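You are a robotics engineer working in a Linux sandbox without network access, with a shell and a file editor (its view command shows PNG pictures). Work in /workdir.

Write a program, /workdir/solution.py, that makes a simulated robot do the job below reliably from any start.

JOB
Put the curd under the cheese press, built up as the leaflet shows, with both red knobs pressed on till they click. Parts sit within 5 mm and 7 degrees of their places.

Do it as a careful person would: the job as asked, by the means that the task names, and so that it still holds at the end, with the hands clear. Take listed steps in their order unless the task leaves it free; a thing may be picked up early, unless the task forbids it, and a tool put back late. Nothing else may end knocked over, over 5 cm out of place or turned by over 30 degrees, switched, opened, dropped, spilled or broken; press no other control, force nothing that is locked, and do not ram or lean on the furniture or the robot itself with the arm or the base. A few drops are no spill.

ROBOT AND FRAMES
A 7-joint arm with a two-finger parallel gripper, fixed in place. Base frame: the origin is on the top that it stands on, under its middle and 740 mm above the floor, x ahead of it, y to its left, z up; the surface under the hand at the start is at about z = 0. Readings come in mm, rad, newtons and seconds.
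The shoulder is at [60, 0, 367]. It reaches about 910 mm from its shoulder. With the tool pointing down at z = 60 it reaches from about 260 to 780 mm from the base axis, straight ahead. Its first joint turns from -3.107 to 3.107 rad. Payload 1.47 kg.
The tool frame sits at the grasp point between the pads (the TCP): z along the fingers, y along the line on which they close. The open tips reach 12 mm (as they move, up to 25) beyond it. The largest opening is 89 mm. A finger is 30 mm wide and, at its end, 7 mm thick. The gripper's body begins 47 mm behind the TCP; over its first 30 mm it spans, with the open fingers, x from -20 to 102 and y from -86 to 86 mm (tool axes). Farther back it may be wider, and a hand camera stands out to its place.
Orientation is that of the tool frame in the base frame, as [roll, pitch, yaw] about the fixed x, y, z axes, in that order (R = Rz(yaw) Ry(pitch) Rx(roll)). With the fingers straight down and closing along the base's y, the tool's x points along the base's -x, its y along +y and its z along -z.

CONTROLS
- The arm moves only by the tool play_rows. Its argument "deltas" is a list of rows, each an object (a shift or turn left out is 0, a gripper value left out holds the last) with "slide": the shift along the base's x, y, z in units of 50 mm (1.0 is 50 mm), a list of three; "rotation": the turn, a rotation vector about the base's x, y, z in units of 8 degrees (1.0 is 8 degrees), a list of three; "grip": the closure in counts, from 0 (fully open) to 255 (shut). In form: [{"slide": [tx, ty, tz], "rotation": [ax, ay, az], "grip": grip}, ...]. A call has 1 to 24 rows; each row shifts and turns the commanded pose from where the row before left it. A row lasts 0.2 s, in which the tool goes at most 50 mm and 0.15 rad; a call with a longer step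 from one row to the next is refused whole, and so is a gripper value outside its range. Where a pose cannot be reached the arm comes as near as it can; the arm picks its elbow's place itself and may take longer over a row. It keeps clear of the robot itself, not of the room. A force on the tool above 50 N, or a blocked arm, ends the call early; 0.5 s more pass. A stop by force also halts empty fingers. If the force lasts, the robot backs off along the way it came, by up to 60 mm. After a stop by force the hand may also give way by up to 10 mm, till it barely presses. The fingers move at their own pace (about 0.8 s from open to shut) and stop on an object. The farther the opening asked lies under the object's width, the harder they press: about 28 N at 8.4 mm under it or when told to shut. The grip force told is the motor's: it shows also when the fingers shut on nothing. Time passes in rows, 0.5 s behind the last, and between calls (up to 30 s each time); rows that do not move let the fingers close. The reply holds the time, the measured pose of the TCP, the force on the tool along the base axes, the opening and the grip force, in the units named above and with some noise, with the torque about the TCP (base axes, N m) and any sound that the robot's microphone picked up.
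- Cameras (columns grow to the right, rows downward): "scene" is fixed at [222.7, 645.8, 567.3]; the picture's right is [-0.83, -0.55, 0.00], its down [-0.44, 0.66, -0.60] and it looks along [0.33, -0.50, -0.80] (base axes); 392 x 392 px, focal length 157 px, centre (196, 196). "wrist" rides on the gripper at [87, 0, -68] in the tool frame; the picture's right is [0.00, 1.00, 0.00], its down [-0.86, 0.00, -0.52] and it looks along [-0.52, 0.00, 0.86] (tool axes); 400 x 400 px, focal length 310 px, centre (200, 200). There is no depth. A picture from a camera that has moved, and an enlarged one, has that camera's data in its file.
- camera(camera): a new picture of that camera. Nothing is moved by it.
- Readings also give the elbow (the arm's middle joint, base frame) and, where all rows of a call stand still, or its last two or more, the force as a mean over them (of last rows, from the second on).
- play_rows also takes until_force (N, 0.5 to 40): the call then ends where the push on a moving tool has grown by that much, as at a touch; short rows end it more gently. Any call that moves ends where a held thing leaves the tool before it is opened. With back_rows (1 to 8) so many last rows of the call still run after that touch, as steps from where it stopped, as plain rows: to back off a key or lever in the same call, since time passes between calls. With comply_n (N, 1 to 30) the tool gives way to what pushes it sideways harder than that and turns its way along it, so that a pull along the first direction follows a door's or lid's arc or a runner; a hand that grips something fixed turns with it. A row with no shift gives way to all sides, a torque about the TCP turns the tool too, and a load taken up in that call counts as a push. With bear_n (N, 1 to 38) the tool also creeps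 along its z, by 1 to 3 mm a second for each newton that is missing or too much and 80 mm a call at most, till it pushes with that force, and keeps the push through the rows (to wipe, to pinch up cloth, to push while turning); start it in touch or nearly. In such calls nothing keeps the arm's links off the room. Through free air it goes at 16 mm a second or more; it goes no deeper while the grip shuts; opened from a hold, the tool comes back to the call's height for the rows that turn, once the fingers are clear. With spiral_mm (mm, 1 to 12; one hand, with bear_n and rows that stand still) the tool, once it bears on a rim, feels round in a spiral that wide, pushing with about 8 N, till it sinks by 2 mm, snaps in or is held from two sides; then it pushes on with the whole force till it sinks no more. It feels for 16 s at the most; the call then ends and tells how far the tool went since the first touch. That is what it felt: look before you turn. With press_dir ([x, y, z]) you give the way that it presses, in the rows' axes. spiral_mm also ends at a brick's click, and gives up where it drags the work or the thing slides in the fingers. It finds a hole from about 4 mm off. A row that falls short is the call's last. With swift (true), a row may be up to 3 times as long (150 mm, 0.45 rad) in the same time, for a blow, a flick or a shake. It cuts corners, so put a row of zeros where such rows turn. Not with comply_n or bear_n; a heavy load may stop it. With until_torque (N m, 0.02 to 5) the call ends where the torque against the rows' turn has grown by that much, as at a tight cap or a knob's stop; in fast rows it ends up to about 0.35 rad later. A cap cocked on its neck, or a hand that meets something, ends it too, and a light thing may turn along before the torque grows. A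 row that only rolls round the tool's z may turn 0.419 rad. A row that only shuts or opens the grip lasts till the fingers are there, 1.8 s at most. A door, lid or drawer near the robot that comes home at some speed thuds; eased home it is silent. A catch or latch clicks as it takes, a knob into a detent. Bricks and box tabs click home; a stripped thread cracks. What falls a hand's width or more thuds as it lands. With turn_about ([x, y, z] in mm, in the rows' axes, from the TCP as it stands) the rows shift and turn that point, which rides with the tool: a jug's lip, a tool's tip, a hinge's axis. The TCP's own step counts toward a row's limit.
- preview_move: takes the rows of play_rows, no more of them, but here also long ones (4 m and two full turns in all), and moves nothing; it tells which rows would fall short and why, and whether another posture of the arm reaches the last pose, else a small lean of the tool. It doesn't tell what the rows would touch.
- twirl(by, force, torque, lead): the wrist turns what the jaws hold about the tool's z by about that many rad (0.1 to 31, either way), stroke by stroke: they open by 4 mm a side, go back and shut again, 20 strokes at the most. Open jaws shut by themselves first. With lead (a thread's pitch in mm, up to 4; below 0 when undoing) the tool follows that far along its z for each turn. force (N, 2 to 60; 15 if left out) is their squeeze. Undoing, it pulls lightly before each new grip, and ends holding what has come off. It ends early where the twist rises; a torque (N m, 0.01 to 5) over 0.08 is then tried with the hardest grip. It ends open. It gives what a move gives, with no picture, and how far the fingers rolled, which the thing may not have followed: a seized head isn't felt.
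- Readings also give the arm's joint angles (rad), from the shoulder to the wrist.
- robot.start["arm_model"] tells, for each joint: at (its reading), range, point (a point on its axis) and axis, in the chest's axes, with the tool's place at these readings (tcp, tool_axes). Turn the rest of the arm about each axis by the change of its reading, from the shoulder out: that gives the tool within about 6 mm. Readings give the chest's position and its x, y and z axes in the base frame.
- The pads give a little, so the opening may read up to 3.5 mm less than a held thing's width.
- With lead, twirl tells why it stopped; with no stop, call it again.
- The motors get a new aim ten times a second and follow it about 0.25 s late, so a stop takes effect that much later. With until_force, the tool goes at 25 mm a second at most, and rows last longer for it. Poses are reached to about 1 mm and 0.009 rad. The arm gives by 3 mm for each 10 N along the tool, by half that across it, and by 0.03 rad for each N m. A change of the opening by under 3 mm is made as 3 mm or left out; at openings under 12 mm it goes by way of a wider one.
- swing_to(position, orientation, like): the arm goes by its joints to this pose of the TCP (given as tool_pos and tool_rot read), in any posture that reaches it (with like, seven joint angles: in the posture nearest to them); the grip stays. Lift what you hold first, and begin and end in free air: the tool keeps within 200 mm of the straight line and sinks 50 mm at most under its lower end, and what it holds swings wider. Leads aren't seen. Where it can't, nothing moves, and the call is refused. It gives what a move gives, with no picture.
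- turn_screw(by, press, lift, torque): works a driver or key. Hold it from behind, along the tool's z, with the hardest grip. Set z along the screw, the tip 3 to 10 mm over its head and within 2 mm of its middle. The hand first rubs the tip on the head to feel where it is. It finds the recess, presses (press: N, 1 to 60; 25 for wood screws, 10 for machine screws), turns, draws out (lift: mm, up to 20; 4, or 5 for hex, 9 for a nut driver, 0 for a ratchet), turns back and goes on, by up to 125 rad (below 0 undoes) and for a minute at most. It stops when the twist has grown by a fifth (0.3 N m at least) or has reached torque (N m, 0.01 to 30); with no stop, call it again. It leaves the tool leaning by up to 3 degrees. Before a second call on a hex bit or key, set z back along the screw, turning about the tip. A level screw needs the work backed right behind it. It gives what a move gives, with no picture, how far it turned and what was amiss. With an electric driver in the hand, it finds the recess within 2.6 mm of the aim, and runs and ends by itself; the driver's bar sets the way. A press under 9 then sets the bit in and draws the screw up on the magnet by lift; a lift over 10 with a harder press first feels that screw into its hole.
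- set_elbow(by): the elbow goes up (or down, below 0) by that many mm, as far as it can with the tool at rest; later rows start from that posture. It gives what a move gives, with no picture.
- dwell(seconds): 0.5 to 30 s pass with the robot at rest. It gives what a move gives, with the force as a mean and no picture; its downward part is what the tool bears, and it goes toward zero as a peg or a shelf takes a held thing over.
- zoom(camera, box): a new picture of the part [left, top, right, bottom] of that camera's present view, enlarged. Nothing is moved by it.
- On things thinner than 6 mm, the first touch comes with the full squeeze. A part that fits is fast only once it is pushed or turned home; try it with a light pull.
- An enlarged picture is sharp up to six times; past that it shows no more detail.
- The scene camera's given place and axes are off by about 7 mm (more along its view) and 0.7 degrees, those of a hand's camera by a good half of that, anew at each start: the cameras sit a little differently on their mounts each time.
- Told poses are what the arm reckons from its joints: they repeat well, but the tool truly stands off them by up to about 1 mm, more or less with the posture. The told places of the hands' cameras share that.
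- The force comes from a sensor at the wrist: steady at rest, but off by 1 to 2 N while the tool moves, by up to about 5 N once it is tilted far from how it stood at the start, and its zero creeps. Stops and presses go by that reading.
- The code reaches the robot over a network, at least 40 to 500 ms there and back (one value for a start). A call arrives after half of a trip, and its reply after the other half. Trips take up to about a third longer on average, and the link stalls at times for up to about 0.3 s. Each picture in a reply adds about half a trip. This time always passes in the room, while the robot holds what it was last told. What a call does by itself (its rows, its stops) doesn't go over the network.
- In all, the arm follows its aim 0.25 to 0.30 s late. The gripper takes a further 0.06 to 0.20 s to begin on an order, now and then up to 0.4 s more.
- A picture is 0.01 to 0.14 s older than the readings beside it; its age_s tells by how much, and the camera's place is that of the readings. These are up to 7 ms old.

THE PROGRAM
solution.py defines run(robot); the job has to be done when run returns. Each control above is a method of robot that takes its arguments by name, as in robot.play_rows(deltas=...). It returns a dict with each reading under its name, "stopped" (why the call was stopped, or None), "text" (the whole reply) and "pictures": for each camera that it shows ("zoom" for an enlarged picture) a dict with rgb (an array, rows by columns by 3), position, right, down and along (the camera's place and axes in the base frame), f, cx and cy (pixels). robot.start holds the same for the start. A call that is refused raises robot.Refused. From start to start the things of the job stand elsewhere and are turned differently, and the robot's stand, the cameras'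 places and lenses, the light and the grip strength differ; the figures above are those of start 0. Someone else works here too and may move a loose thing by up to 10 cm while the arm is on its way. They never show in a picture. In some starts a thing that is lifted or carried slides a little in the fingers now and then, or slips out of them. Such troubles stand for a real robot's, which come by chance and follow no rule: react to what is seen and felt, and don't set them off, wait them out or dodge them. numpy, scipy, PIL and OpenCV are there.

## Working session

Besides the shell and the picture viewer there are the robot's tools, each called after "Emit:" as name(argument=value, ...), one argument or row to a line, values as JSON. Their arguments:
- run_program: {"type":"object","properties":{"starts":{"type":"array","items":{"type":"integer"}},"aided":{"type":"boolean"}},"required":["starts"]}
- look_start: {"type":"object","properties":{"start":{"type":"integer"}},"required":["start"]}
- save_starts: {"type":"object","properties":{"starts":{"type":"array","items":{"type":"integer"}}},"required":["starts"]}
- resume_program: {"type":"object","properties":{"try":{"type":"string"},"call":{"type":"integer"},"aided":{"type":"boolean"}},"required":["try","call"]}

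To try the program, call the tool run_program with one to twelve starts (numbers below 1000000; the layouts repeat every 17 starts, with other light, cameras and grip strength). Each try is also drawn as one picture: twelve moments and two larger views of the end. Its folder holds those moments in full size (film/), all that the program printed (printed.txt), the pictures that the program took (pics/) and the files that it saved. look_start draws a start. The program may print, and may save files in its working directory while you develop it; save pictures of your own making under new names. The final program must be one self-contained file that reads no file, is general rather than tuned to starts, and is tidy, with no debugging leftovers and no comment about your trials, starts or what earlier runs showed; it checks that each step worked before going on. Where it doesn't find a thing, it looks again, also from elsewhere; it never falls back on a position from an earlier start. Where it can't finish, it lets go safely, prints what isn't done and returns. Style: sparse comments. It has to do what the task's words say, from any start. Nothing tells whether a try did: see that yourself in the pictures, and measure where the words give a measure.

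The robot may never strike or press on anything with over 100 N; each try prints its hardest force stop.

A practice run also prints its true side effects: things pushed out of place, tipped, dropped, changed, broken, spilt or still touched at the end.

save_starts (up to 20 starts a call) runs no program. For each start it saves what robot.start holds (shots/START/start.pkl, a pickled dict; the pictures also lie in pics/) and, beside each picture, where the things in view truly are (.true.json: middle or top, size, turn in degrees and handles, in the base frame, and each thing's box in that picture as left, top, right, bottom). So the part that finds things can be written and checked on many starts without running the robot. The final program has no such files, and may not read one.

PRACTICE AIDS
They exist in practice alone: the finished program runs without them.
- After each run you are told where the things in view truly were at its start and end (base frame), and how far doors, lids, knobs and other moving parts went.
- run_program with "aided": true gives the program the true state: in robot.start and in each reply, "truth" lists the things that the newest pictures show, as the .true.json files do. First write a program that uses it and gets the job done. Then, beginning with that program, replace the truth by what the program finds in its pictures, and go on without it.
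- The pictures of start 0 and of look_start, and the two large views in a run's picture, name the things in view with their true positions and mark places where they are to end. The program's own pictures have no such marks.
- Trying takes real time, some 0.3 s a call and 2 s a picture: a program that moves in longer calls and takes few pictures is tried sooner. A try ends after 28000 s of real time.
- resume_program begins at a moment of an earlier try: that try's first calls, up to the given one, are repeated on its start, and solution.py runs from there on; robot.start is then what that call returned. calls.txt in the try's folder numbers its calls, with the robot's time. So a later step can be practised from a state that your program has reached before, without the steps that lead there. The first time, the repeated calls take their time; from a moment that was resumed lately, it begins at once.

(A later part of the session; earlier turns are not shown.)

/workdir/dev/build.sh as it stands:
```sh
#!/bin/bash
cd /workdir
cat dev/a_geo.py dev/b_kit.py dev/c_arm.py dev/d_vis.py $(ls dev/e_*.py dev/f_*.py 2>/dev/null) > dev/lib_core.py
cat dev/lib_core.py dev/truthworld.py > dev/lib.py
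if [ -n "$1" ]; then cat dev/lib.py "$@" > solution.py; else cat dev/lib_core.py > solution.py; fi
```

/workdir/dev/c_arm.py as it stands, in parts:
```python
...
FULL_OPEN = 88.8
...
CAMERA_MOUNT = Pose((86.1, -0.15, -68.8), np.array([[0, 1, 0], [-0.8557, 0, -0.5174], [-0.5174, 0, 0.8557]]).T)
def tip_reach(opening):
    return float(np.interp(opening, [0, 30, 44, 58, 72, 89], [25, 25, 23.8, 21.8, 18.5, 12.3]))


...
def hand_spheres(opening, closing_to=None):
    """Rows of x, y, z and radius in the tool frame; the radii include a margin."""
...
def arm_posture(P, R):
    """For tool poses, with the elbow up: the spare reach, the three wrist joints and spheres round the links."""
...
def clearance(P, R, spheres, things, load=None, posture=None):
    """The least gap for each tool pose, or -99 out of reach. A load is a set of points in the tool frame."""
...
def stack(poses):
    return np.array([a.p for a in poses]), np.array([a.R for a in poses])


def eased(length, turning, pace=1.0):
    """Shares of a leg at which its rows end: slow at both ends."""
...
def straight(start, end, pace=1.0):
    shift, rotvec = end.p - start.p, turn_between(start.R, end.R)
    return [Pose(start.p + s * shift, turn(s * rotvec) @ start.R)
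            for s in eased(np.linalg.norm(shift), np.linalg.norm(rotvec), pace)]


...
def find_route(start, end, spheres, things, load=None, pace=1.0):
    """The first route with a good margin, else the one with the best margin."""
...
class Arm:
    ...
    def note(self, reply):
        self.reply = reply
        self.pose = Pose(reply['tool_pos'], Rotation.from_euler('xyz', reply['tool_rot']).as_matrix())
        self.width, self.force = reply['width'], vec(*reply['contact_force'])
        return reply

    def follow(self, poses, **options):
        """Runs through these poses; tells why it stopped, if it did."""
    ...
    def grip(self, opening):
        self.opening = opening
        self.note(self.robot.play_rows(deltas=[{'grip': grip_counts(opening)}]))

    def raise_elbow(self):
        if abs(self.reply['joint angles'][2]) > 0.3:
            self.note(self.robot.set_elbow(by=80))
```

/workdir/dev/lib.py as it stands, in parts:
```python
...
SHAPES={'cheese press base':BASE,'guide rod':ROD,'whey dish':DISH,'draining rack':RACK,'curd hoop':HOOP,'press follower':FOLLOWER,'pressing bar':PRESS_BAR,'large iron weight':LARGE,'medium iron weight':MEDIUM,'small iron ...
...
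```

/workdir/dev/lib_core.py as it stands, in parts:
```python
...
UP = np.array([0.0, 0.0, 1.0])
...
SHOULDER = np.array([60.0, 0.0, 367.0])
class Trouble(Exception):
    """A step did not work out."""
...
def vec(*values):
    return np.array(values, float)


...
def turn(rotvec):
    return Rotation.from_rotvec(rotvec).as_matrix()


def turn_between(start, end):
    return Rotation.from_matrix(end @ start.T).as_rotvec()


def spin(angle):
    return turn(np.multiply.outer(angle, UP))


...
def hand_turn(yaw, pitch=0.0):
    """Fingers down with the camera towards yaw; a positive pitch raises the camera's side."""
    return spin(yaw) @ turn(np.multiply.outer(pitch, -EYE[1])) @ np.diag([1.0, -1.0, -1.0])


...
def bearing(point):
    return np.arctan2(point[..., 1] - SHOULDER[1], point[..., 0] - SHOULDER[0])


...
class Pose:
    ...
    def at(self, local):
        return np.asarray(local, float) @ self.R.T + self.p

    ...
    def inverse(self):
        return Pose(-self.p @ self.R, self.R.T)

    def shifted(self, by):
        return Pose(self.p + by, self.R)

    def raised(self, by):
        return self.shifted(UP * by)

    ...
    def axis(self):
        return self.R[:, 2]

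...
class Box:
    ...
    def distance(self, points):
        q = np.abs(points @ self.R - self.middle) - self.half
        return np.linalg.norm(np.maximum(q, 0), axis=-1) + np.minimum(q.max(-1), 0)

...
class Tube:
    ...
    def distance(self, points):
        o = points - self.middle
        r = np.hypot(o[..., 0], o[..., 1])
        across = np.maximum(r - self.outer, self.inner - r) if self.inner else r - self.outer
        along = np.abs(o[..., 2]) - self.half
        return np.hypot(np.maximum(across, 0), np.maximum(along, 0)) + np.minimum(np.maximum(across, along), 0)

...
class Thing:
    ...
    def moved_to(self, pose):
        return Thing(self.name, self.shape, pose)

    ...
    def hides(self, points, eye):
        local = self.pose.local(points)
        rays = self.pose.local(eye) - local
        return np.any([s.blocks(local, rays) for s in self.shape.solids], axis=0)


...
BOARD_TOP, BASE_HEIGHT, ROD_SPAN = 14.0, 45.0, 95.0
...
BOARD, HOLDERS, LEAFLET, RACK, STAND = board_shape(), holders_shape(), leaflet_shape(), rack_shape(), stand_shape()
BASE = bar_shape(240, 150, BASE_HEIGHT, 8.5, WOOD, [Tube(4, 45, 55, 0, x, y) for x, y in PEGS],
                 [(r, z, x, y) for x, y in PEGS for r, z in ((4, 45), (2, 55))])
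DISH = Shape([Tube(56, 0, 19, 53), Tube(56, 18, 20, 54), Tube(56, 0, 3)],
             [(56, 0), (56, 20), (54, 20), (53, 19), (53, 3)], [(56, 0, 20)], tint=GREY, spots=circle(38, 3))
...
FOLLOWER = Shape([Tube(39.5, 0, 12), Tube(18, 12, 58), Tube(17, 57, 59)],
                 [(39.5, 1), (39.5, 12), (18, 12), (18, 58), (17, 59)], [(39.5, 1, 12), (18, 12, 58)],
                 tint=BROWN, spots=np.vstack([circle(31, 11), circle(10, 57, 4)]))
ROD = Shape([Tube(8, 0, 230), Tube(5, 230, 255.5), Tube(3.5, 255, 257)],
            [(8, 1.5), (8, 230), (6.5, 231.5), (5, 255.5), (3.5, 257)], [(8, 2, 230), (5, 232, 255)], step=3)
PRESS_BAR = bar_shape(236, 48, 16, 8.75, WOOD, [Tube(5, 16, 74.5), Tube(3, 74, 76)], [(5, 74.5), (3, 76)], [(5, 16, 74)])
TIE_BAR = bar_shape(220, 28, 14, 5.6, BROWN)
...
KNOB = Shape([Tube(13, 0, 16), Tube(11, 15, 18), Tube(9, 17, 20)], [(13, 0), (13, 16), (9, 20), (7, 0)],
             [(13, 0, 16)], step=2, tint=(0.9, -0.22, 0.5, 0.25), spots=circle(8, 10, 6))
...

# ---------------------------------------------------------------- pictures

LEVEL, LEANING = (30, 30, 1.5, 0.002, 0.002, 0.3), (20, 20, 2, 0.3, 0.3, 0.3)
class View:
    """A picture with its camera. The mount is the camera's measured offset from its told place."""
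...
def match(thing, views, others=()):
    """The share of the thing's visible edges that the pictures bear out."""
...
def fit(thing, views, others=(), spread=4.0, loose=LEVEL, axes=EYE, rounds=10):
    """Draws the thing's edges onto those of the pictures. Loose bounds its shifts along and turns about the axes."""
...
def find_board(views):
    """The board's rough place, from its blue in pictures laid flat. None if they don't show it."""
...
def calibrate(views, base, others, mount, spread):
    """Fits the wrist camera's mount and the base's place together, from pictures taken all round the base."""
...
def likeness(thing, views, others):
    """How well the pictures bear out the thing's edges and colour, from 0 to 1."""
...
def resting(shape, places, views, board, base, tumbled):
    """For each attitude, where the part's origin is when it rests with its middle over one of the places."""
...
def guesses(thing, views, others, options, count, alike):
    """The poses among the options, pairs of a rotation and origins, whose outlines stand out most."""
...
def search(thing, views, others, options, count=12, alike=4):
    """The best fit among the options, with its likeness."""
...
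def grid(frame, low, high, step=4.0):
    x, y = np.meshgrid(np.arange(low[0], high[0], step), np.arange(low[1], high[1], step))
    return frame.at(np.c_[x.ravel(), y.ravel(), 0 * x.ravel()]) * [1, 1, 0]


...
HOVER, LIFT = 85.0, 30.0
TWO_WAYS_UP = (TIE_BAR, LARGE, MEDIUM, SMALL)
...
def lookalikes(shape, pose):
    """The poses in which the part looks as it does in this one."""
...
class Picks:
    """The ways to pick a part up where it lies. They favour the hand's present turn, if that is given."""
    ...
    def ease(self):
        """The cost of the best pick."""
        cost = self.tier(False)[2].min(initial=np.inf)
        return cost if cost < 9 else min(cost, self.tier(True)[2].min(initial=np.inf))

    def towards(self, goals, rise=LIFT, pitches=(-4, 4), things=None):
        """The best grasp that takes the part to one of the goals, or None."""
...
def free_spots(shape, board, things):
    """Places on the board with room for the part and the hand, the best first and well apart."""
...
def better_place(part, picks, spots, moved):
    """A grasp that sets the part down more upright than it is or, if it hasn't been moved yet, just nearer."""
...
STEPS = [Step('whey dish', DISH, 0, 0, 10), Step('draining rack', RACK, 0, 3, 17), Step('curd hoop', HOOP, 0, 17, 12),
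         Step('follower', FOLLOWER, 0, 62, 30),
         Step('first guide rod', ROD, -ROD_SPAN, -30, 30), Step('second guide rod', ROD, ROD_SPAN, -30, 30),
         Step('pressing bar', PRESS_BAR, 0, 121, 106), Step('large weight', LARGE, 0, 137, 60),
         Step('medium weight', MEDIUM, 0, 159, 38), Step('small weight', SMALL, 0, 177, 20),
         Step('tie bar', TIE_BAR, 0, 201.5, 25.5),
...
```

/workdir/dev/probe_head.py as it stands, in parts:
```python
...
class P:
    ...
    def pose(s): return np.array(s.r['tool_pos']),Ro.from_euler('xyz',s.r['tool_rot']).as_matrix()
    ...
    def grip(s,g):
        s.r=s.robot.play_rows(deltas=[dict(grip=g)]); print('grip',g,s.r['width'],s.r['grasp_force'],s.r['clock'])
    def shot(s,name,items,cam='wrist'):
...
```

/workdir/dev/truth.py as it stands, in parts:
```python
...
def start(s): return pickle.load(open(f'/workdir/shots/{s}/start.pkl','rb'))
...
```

```bash
cd /workdir/dev; python - <<'EOF'
s=open('c_arm.py').read()
a=s.index("    def raise_elbow")
s=s[:a]+'''    def raise_elbow(self):
        for _ in range(3):
            if np.linalg.norm(arm_posture(*stack([self.pose]))[2][0, 2] - self.reply['elbow']) < 45:
                break
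            self.note(self.robot.set_elbow(by=80))

    def shift(self, by, pace=1.0):
        return self.follow(straight(self.aim, self.aim.shifted(by), pace))

    def feel(self, direction, legs, force):
        """Goes this way in legs, pairs of a length and a step, until the push grows by the force."""
        steps = np.concatenate([np.full(int(np.ceil(length / step)), length / np.ceil(length / step))
                                for length, step in legs if length > 0])
        return self.follow([self.aim.shifted(direction * d) for d in np.cumsum(steps)], until_force=force)

    def steer(self, point, target, within=0.35):
        """Brings a point that rides with the tool to the target, making up for the arm's sag and slack."""
        for _ in range(4):
            miss = target - self.pose.at(point)
            if np.linalg.norm(miss * [1, 1, 0.4]) < within:
                break
            stopped = self.shift(miss * 0.85)
            if stopped:
                return stopped
        return None


'''
open('c_arm.py','w').write(s)
s=open('build.sh').read()
s=s.replace("dev/f_*.py","dev/f_*.py dev/g_*.py dev/h_*.py")
open('build.sh','w').write(s)
EOF
cat > g_bench.py <<'EOF'
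# ---------------------------------------------------------------- keeping track of the things

SURE, LIKELY = 0.5, 0.3
HOMES = {'first guide rod': Pose((-205, 65, 14)), 'second guide rod': Pose((205, 65, 14)),
         'pressing bar': Pose((335, -40, 24), spin(np.pi / 2)), 'tie bar': Pose((150, -190, 24))}


class Bench:
    """What is known of the things on the table, and the moves and looks that keep it up to date."""

    def __init__(self, robot):
        self.robot, self.arm, self.mount = robot, Arm(robot), Pose()
        self.focal = robot.start['pictures']['wrist']['f']
        self.board, self.holders, self.base, self.leaflet = (
            Thing(*a) for a in (('board', BOARD), ('holders', HOLDERS), ('base', BASE), ('leaflet', LEAFLET)))
        self.fixtures = [Thing('stand', STAND, Pose()), self.board, self.holders, self.base, self.leaflet]
        self.parts = [Thing(step.name, step.shape) for step in STEPS]
        self.held, self.in_hand = None, None

    def things(self, *but):
        return [t for t in self.fixtures + self.parts if t.pose is not None and t is not self.held and t not in but]

    def check(self, stopped):
        if stopped:
            raise Trouble(stopped)

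    def go(self, target):
        arm = self.arm
        load = self.in_hand.at(self.held.shape.skin) if self.held else None
        self.check(arm.follow(find_route(arm.aim, target, hand_spheres(arm.opening), self.things(), load,
                                         0.75 if self.held else 1.0)))
        arm.raise_elbow()

    def picture(self, around=None, reach=0.0):
        """A wrist picture, enlarged round a point if one is given."""
        if around is not None:
            local = (self.arm.pose @ CAMERA_MOUNT @ self.mount).local(around)
            half = int(np.clip(reach * self.focal / local[2], 34, 200))
            left, top = np.clip(200 + self.focal * local[:2] / local[2] - half, 0, 400 - 2 * half).astype(int).tolist()
            picture = self.robot.zoom(camera='wrist', box=[left, top, left + 2 * half, top + 2 * half])['pictures']['zoom']
        else:
            picture = self.robot.camera(camera='wrist')['pictures']['wrist']
        return View(picture, self.mount, self.arm.width)

    def face(self, target, distance, yaw=0.0, pitch=0.5, but=None):
        """Points the wrist camera at the target, as nearly from this side as there is room and a clear sight."""
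        options = list(itertools.product(np.arange(-2.6, 2.7, 0.325), (-0.2, 0, 0.25, 0.5, 0.75), (1, 1.3, 1.7)))
        turns = [hand_turn(bearing(target) + a, b) for a, b, _ in options]
        poses = [Pose(target - R @ CAMERA_MOUNT.at(vec(0, -0.08, 1) * distance * c), R)
                 for R, (_, _, c) in zip(turns, options)]
        gaps, spare = clearance(*stack(poses), hand_spheres(self.arm.opening), self.things()), arm_posture(*stack(poses))[0]
        costs = vec(*(abs(a - yaw) + 2 * abs(b - pitch) + 3 * c for a, b, c in options)) + 12 / np.maximum(spare, 1)
        costs[(gaps < 15) | ((stack(poses)[0][:, 2] < 335) & (self.leaflet.pose is None))] = np.inf
        for n in np.argsort(costs)[:np.isfinite(costs).sum()]:
            eye = poses[n].at(CAMERA_MOUNT.p)
            if not any(thing.hides(target[None], eye)[0] for thing in self.things(but) if thing.distance(target) > 0):
                try:
                    find_route(self.arm.aim, poses[n], hand_spheres(self.arm.opening), self.things())
                except Trouble:
                    continue
                self.go(poses[n])
                return True
        return False

    def look(self, target, distance, **side):
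        return [self.picture()] if self.face(target, distance, **side) else []

    def overview(self, yaw=0.0):
        """Pictures of the whole board and the table round it."""
        places = [(-350, -50), (-120, -50), (120, -50), (350, -50), (210, 120), (-210, 120)]
        places = [self.board.pose.at((x, y, 60)) for x, y in places]
        return sum((self.look(place, 400, yaw=yaw) for place in places), [])

    def rise(self):
        """Takes the hand up over everything and turns it to the middle of its last joint's range."""
        arm = self.arm
        self.check(arm.shift(UP * max(0.0, 360 - arm.aim.p[2])))
        twist, top = arm.reply['joint angles'][6], arm.aim
        self.check(arm.follow([Pose(top.p, spin(twist * s) @ top.R) for s in eased(0, abs(twist))]))
        arm.raise_elbow()

    def locate_board(self):
        views = [View(picture) for picture in self.robot.start['pictures'].values()]
        for heading in (0, 0.9, -0.9, None):
            self.board.pose = find_board(views)
            if self.board.pose:
                return
            if heading is not None:
                views += self.look(SHOULDER * [1, 1, 0] + spin(heading) @ vec(450, 0, 14), 500)
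        raise Trouble('the board was not found')

    def locate_base(self, views):
        frame = self.board.pose
        places = grid(frame, (-50, -50), (51, 51)) + UP * BOARD_TOP
        options = [(frame.R @ spin(yaw), places) for yaw in np.arange(-0.1, 0.11, 0.025)]
        guess = guesses(self.base, views, [], options, 1, 1)
        if not guess:
            return False
        base, self.mount = calibrate(views, guess[0], [], self.mount, 7)
        self.base.pose = base.pose
        board = self.board.moved_to(Pose(base.pose.p * [1, 1, 0], spin(base.pose.yaw)))
        self.board.pose = self.holders.pose = Pose(board.pose.p, board.pose.R)
        return match(base, views) > LIKELY

    def locate_leaflet(self, views):
        places = grid(self.board.pose, (-300, 60), (300, 330), 8)
        options = [(self.board.pose.R @ spin(yaw), places) for yaw in np.arange(-0.52, 0.53, 0.04)]
        score, found = search(self.leaflet, views, self.things(self.board, self.holders), options, 5)
        if score > LIKELY:
            self.leaflet.pose = found.pose
        return score > LIKELY

    def spot(self, part, views, places, tumbled, **effort):
        """Searches the pictures for a part resting at one of the places; tells how sure the find is."""
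        options = resting(part.shape, places, views, self.board, self.base, tumbled or part.shape is KNOB)
        return search(part, views, self.things(part), options, **effort)

    def table(self):
        return grid(self.board.pose, (-540, -255), (560, 270))

    def survey(self):
        """Finds the board, the base, the leaflet and all the parts, and measures the wrist camera's mount."""
        self.rise()
        self.locate_board()
        views = self.overview()
        for yaw in (0.9, -0.9, None):
            if self.locate_base(views) and self.locate_leaflet(views):
                break
            if yaw is None:
                raise Trouble('the base or the leaflet was not found')
            views += self.overview(yaw)
        for part in self.parts:
            if part.name in HOMES:
                found = fit(part.moved_to(self.board.pose @ HOMES[part.name]), views, self.things(), 3)
                part.pose = found.pose if likeness(found, views, self.things()) > LIKELY else None
        for part in sorted(self.parts, key=lambda p: -p.shape.width):
            if part.pose is None:
                score, found = self.spot(part, views, self.table(), False)
                part.pose = found.pose if score > LIKELY else None
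        near = sum((self.look(self.base.pose.at(UP * BASE_HEIGHT), 220, yaw=yaw, pitch=0.0)
                    for yaw in (-2.3, -0.8, 0.8, 2.3)), [])
        base, self.mount = calibrate(views + near, self.base, self.things(self.base), self.mount, 2.5)
        self.base.pose = base.pose
        self.board.pose = self.holders.pose = fit(self.board, views, self.things(self.board), 2).pose
        for thing in self.parts + [self.leaflet]:
            if thing.pose is not None:
                thing.pose = self.refit(thing, views, 2.5).pose

    def refit(self, thing, views, spread):
        return fit(thing, views, self.things(thing), spread, LEVEL if abs(thing.pose.axis[2]) > 0.999 else LEANING)

    def confirm(self, part):
        """Measures a part that the wrist camera faces; tells whether it is there."""
        views = [self.picture(part.middle, part.shape.reach + 18)]
        found = self.refit(part, views, 4)
        score = likeness(found, views, self.things(part))
        if part.shape is KNOB or score < SURE:
            places = grid(Pose(part.middle), (-14, -14), (15, 15), 2)
            score, found = max((score, found), self.spot(part, views, places, False, count=24, alike=24),
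                               key=lambda pair: pair[0])
        if score > SURE - 0.07:
            part.pose = found.pose
        return score > SURE - 0.07

    def seek(self, part):
        """Looks for a part round its last known place, then all over the table."""
        last, part.pose = part.pose and part.middle * [1, 1, 0], None
        self.arm.grip(FULL_OPEN)
        views = []
        for attempt in range(0 if last is not None else 2, 5):
            if attempt < 2:
                views += self.look(last + UP * 60, 320, yaw=1.2 * attempt)
                places = grid(Pose(last), (-170, -170), (170, 170))
            else:
                views, places = self.overview((0, 0.9, -0.9)[attempt - 2]), self.table()
            for tumbled in (False, True):
                score, found = self.spot(part, views, places, tumbled)
                if score > LIKELY:
                    part.pose = found.pose
                    if self.face(part.middle, 150 + part.shape.reach, but=part) and self.confirm(part):
                        return
                    part.pose = None
        raise Trouble('it was not found')


EOF
cat > h_job.py <<'EOF'
# ---------------------------------------------------------------- building the press

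class Builder(Bench):
    def __init__(self, robot):
        super().__init__(robot)
        self.done, self.moved = 0, set()

    def place_of(self, n):
        """Where a part belongs, going by the parts that guide it as they were last seen."""
        step, parts = STEPS[n], self.parts
        p, yaw = self.base.pose.at((step.x, 0, BASE_HEIGHT + step.seat)), self.base.pose.yaw
        guides = self.guides(n) if n <= self.done else []
        tops = [g.pose.at(UP * g.shape.height) for g in guides if g is not self.base]
        if tops:
            p[:2] = np.mean(tops, axis=0)[:2]
        if len(tops) == 2:
            yaw = np.arctan2(tops[1][1] - tops[0][1], tops[1][0] - tops[0][0])
        return Pose(p, spin(yaw))

    def guides(self, n):
        step, rods = STEPS[n], [p for p in self.parts if p.shape is ROD]
        if step.shape in (DISH, ROD):
            return [self.base]
        if step.shape in (PRESS_BAR, TIE_BAR):
            return rods
        if step.shape is KNOB:
            return [rods[step.x > 0]]
        return [p for p in self.parts if p.shape is PRESS_BAR] if step.shape in TWO_WAYS_UP else [self.parts[n - 1]]

    def things_at(self, turn_of, but):
        """The things as they will stand when it is this part's turn."""
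        built = [p.moved_to(self.place_of(n)) for n, p in enumerate(self.parts[:turn_of]) if n >= self.done]
        return self.things(but, *self.parts[self.done:turn_of]) + built

    def plan(self, n, fitting, hand=None):
        """A grasp that takes the part to its place or else to a better spot; and which of the two it is."""
        part, step = self.parts[n], STEPS[n]
        picks = Picks(part, self.things(part), hand)
        if fitting:
            grasp = picks.towards(lookalikes(part.shape, self.place_of(n)), step.guided + 25, step.pitches)
            if grasp:
                return grasp, True
        spots = free_spots(part.shape, self.board, self.things(part) + self.things_at(n, part))
        grasp = better_place(part, picks, spots, part in self.moved)
        if grasp is None:
            raise Trouble('there is no way to take it')
        return grasp, False

    def pick(self, n, fitting):
        part, arm = self.parts[n], self.arm
        if part.pose is None:
            self.seek(part)
        if part.shape is KNOB and not (self.face(part.middle, 170, pitch=0.3, but=part) and self.confirm(part)):
            self.seek(part)
        grasp, direct = self.plan(n, fitting)
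        for _ in range(5):
            if arm.opening < grasp.opening or arm.aim.p[2] > 0:
                arm.grip(grasp.opening)
            self.go(grasp.hover)
            if not self.confirm(part):
                self.seek(part)
                grasp, direct = self.plan(n, fitting)
                continue
            before, (grasp, direct) = grasp, self.plan(n, fitting, grasp.tool.R)
            if (np.linalg.norm(grasp.hover.p - before.hover.p) < 10 and grasp.opening == before.opening
                    and np.linalg.norm(turn_between(grasp.tool.R, before.tool.R)) < 0.14):
                break
        else:
            raise Trouble('it could not be measured well')
        along = grasp.tool.axis
        near = grasp.tool.shifted(-along * 45)
        self.check(arm.follow(straight(arm.aim, near)) or arm.steer(np.zeros(3), near.p, 0.6))
        if arm.feel(along, [(37, 5), (8, 2.7)], 5) and (grasp.tool.p - arm.pose.p) @ along > 3:
            arm.shift(-along * 50)
            raise Trouble('the fingers met something')
        arm.grip(0)
        if abs(arm.width - grasp.hold.width) > 4.5 or arm.width < 1.5:
            arm.grip(grasp.opening)
            arm.shift(-along * HOVER)
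            raise Trouble('the fingers missed it')
        self.held, self.in_hand = part, arm.pose.inverse() @ grasp.start
        self.in_hand.p[1] = grasp.hold.tool.inverse().p[1]
        arm.opening = grasp.hold.width
        self.check(arm.shift(UP * LIFT, 0.4))
        return grasp, direct

    def carry(self, pose):
        self.go(pose @ self.in_hand.inverse())

    def measure_held(self, guides=(), spread=4.0):
        """Measures how the part sits in the fingers and, in the same picture, the parts that are to guide it."""
        part, tool = self.held, self.arm.pose
        part.pose = tool @ self.in_hand
        aim = part.pose.p if part.shape is ROD else part.middle
        views = [self.picture(aim, 50 if part.shape is ROD else part.shape.reach + 25)]
        found = fit(part, views, self.things(), spread, (6, 0.6, 6, 0.03, 0.15, 0.05), tool.R)
        if likeness(found, views, self.things()) < LIKELY:
            raise Trouble('it is not seen in the fingers')
        shift = np.linalg.norm(found.pose.p - part.pose.p)
        part.pose, self.in_hand = found.pose, tool.inverse() @ found.pose
        for guide in guides:
            seen = fit(guide, views, self.things(guide) + [part], 1.2, (0.3, 0.3, 0.2, 0.0005, 0.0005, 0.001))
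            if likeness(seen, views, self.things(guide) + [part]) > LIKELY:
                guide.pose = seen.pose
        return shift

    def let_go(self, grasp):
        arm, part = self.arm, self.held
        part.pose = arm.pose @ self.in_hand
        arm.grip(grasp.opening)
        self.held = None
        self.check(arm.shift(-arm.aim.axis * HOVER, 0.6))

    def set_aside(self, part, grasp):
        self.carry(grasp.goal.raised(LIFT))
        self.measure_held()
        self.check(self.arm.follow(straight(self.arm.aim, grasp.goal.raised(8) @ self.in_hand.inverse())))
        self.arm.feel(-UP, [(11, 1.5)], 3)
        self.let_go(grasp)
        self.moved.add(part)
        if grasp.goal.tilt < 1:
            part.pose = Pose(part.middle * [1, 1, 0] + UP * BOARD_TOP, spin(part.pose.yaw))

    def insert(self, n, grasp):
        """Lowers the held part into its place."""
        step, arm = STEPS[n], self.arm
        facing = self.place_of(n).inverse() @ grasp.goal

        def over(height):
            return (self.place_of(n) @ Pose(facing.p, facing.R)).raised(height)

        self.carry(over(step.guided + 22))
        for attempt in range(4):
            self.measure_held(self.guides(n))
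            foot = np.zeros(3)
            self.check(arm.follow(straight(arm.aim, over(step.guided + 5) @ self.in_hand.inverse(), 0.5)))
            self.measure_held(self.guides(n), 2)
            self.check(arm.steer(self.in_hand.at(foot), over(step.guided + 4).p))
            legs = [(10, 2), (step.guided - 11, 5), (10, 1.25)]
            arm.feel(-UP, legs, 3 if step.shape is FOLLOWER else 7)
            left = (arm.pose @ self.in_hand).p[2] - over(0).p[2]
            if left < (step.guided - 2.5 if step.shape is KNOB else 4):
                return
            self.check(arm.shift(UP * (step.guided + 15 - left), 0.4))
        raise Trouble('it does not go in')

    def in_place(self, n):
        """Looks whether a part sits where it belongs."""
        part, goal = self.parts[n], self.place_of(n)
        views = [self.picture(part.pose.at(UP * part.shape.height * (0.9 if part.shape is ROD else 0.5)),
                              50 if part.shape is ROD else part.shape.reach + 18)]
        found = fit(part, views, self.things(part), 3, (10, 10, 5, 0.05, 0.05, 0.1))
        score = likeness(found, views, self.things(part))
        part.pose = found.pose
        return score > LIKELY and np.linalg.norm(found.middle - goal.at(part.shape.middle)) < 4.5

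    def press_home(self, n):
        knob, arm = self.parts[n], self.arm
        arm.grip(0)
        arm.opening = 0
        top = knob.pose.at(UP * KNOB.height)
        R = spin(np.arctan2(arm.aim.R[1, 0], arm.aim.R[0, 0])) @ hand_turn(0)
        self.check(arm.follow(straight(arm.aim, Pose(top + UP * (tip_reach(0) + 6), R))))
        arm.feel(-UP, [(36, 1.5)], 38)
        arm.shift(UP * (top[2] + HOVER - arm.aim.p[2]))
        arm.grip(40)

    def fit_part(self, n):
        for _ in range(4):
            grasp, direct = self.pick(n, True)
            if direct:
                self.insert(n, grasp)
                self.let_go(grasp)
                if STEPS[n].shape is KNOB:
                    self.press_home(n)
                    self.parts[n].pose = self.place_of(n)
                if not self.in_place(n):
                    raise Trouble('it does not sit in its place')
                return
            self.set_aside(self.parts[n], grasp)
        raise Trouble('it could not be turned upright')

    def fetch_early(self):
        """Sets down nearer the parts that the growing press would put out of easy reach."""
        now = self.done
        for n, part in enumerate(self.parts):
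            if n > now and part.pose is not None and part not in self.moved:
                late = Picks(part, self.things_at(n, part)).ease()
                if late > 11:
                    costs = [Picks(part, self.things_at(k, part)).ease() for k in range(now, min(8, n))]
                    if costs[0] + 5 < late and costs[0] < min(costs) + 1:
                        self.set_aside(part, self.pick(n, False)[0])

    def build(self):
        self.survey()
        for n in range(len(STEPS)):
            if 4 <= n < 8:
                self.fetch_early()
            self.fit_part(n)
            self.done += 1


def run(robot):
    Builder(robot).build()
EOF
cat > z_dev.py <<'EOF'

import pickle,traceback,time,os
np.set_printoptions(suppress=True,precision=2,linewidth=170)
LOG=open('log.txt','w'); PICS=[]; CUR={}
def log(*a):
    b=CUR.get('b'); print(f"{b.arm.reply['clock']:6.1f}" if b else '',*a,file=LOG,flush=True)
def tru(thing):
    L=[t for t in CUR.get('truth',[]) if SHAPES.get(t['name']) is thing.shape]
    if not L or thing.pose is None: return ''
    t=min(L,key=lambda t:np.linalg.norm(thing.middle-t['centre'])); return f"err{thing.middle-t['centre']} tilt {np.degrees(thing.pose.tilt):.1f}/{t['tilt']}"
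class Spy:
    def __init__(s,r): s.r=r; s.start=r.start; s.Refused=r.Refused; s.n=0
    def __getattr__(s,name):
        def call(**k):
            rep=getattr(s.r,name)(**k); s.n+=1
            if rep.get('truth'): CUR['truth']=rep['truth']
            if name in('camera','zoom'): CUR['pic']=list(rep['pictures'].values())[0]
            extra={a:b for a,b in rep.items() if a not in('stopped','text','clock','tool_pos','tool_rot','contact_force','moment','width','grasp_force','joint angles','elbow','truth','pictures','chest position','chest axes') and b}
            if rep.get('stopped') or extra or 'sound' in rep['text']: log('   #',s.n,name,'STOP' if rep.get('stopped') else '',rep.get('stopped'),extra,rep['contact_force'],rep['tool_pos'],[l for l in rep['text'].split('\n') if 'sound' in l])
            CUR['n']=s.n
            return rep
        return call
def wrapm(cls,name,after=None,before=None):
    f=getattr(cls,name)
    def g(self,*a,**k):
        if before: before(self,*a,**k)
        r=f(self,*a,**k)
        if after: after(self,r,*a,**k)
        return r
    setattr(cls,name,g)
def snap(tag,b,things):
    v=CUR['view']; PICS.append((tag,CUR['pic'],b.arm.width,(b.mount.p,b.mount.R),[(t.name,t.pose.p,t.pose.R) for t in things if t.pose is not None],[(t.name,t.pose.p,t.pose.R) for t in b.things()+([b.held] if b.held else [])],CUR.get('truth'),(b.arm.pose.p,b.arm.pose.R)))
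    return f"pic{len(PICS)-1} "+' '.join(f"like {likeness(t,[v],[o for o in b.things(t)+([b.held] if b.held and t is not b.held else [])]):.2f} {tru(t)}" for t in things if t.pose is not None)
wrapm(Bench,'picture',lambda s,r,*a,**k:CUR.__setitem__('view',r))
wrapm(Bench,'survey',lambda s,r:log('survey mount',s.mount.p,[p.name for p in s.parts if p.pose is None],[(p.name[:12],np.round(s.board.pose.local(p.middle)).tolist(),round(np.degrees(p.pose.tilt))) for p in s.parts if p.pose is not None and (p.pose.tilt>0.05 or p.shape is KNOB)]))
wrapm(Bench,'confirm',lambda s,r,p:log('  confirm',r,snap('confirm',s,[p])))
wrapm(Bench,'seek',lambda s,r,p:log('  found',p.name,p.middle),lambda s,p:log('  SEEK',p.name))
wrapm(Builder,'pick',lambda s,r,n,f:log(f"  picked #{CUR['n']} direct={r[1]} cost {r[0].cost:.0f} pitch {np.degrees(r[0].hold.pitch):.0f} aside {r[0].hold.aside} width {s.arm.width} force {s.arm.force}"),lambda s,n,f:log('PICK',STEPS[n].name,f"#{CUR['n']}"))
def mh(s,r,g=(),*a):
    d=CUR['ih'].inverse()@s.in_hand
    log('  held',snap('held',s,[s.held,*g]),'d',s.in_hand.p-CUR['ih'].p,np.degrees(turn_between(CUR['ih'].R,s.in_hand.R)),'guides',*[x.pose.at(UP*x.shape.height)-y for x,y in zip(g,CUR['g'])])
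wrapm(Builder,'measure_held',mh,lambda s,g=(),*a:CUR.update(ih=s.in_hand,g=[x.pose.at(UP*x.shape.height) for x in g]))
wrapm(Arm,'steer',lambda s,r,p,t,*a:log('  steer',CUR['n']-CUR['n0'],t-s.pose.at(p),'rot',np.degrees(turn_between(s.pose.R,s.aim.R))),lambda s,*a:CUR.update(n0=CUR['n']))
wrapm(Builder,'insert',lambda s,r,n,g:log('  inserted',(s.arm.pose@s.in_hand).p-s.place_of(n).p,s.arm.force))
wrapm(Builder,'in_place',lambda s,r,n:log('  in_place',r,snap('placed',s,[s.parts[n]]),'off',s.base.pose.local(s.parts[n].middle)-s.parts[n].shape.middle-[STEPS[n].x,0,45+STEPS[n].seat]))
def run(robot):
    b=Builder(Spy(robot)); CUR['b']=b; CUR['n']=0
    try: b.build(); print('done',b.done)
    except Exception as e:
        log(traceback.format_exc()); print('FAILED at',b.done,repr(e))
    pickle.dump(PICS,open('pics.pkl','wb'))
EOF
cd ..; dev/build.sh dev/z_dev.py; cd /tmp && python -c "import sys; sys.path.insert(0,'/workdir'); import solution"
```

```text
(no output)
```

Emit:
run_program(
  starts=[9],
  aided=true,
)

```text
start 9: the program ran to its end; ended at 232 s after 128 calls; force stops 0; side effects: none; picture: runs/011_start9/film.png
truly, at the start (base frame, mm): cheese press base middle [349.0, 292.0, 42.0], turned 89.0 degrees; guide rod middle [281.0, 88.0, 143.0], turned 89.0 degrees; guide rod middle [287.0, 498.0, 143.0], turned 89.0 degrees; whey dish middle [270.0, -84.0, 24.0], turned -79.0 degrees; draining rack middle [470.0, -68.0, 27.0], turned 68.0 degrees; curd hoop middle [483.0, 80.0, 52.0], turned 2.0 degrees; press follower middle [540.0, 200.0, 44.0], turned 1.0 degrees; pressing bar middle [393.0, 626.0, 62.0], turned 179.0 degrees; large iron weight middle [464.0, 535.0, 25.0], turned 89.0 degrees; medium iron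 weight middle [463.0, 450.0, 23.0], turned 89.0 degrees; small iron weight middle [493.0, 337.0, 22.0], turned 87.0 degrees; top tie bar middle [541.0, 439.0, 31.0], turned 89.0 degrees; rod end knob middle [344.0, 469.0, 24.0], turned -89.0 degrees; rod end knob middle [392.0, 680.0, 24.0], turned 55.0 degrees; dairy board middle [409.0, 291.0, 17.0], turned 89.0 degrees
truly, at the end (base frame, mm): cheese press base middle [349.0, 292.0, 42.0], turned 89.0 degrees; guide rod middle [348.0, 197.0, 164.0], turned 102.0 degrees; guide rod middle [287.0, 498.0, 143.0], turned 89.0 degrees; whey dish middle [352.0, 292.0, 69.0], turned -72.0 degrees; draining rack middle [353.0, 292.0, 76.0], turned 89.0 degrees; curd hoop middle [353.0, 292.0, 115.0], turned 37.0 degrees; press follower middle [353.0, 292.0, 152.0], turned 23.0 degrees; pressing bar middle [393.0, 626.0, 62.0], turned 179.0 degrees; large iron weight middle [464.0, 535.0, 25.0], turned 89.0 degrees; medium iron weight middle [463.0, 450.0, 23.0], turned 89.0 degrees; small iron weight middle [493.0, 337.0, 22.0], turned 87.0 degrees; top tie bar middle [541.0, 439.0, 31.0], turned 89.0 degrees; rod end knob middle [344.0, 469.0, 24.0], turned -89.0 degrees; rod end knob middle [392.0, 680.0, 24.0], turned 55.0 degrees; dairy board middle [409.0, 291.0, 17.0], turned 89.0 degrees; cheese press leaflet middle [94.0, 363.0, 133.0], turned 96.0 degrees
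FAILED at 4 Trouble('it does not sit in its place')
```

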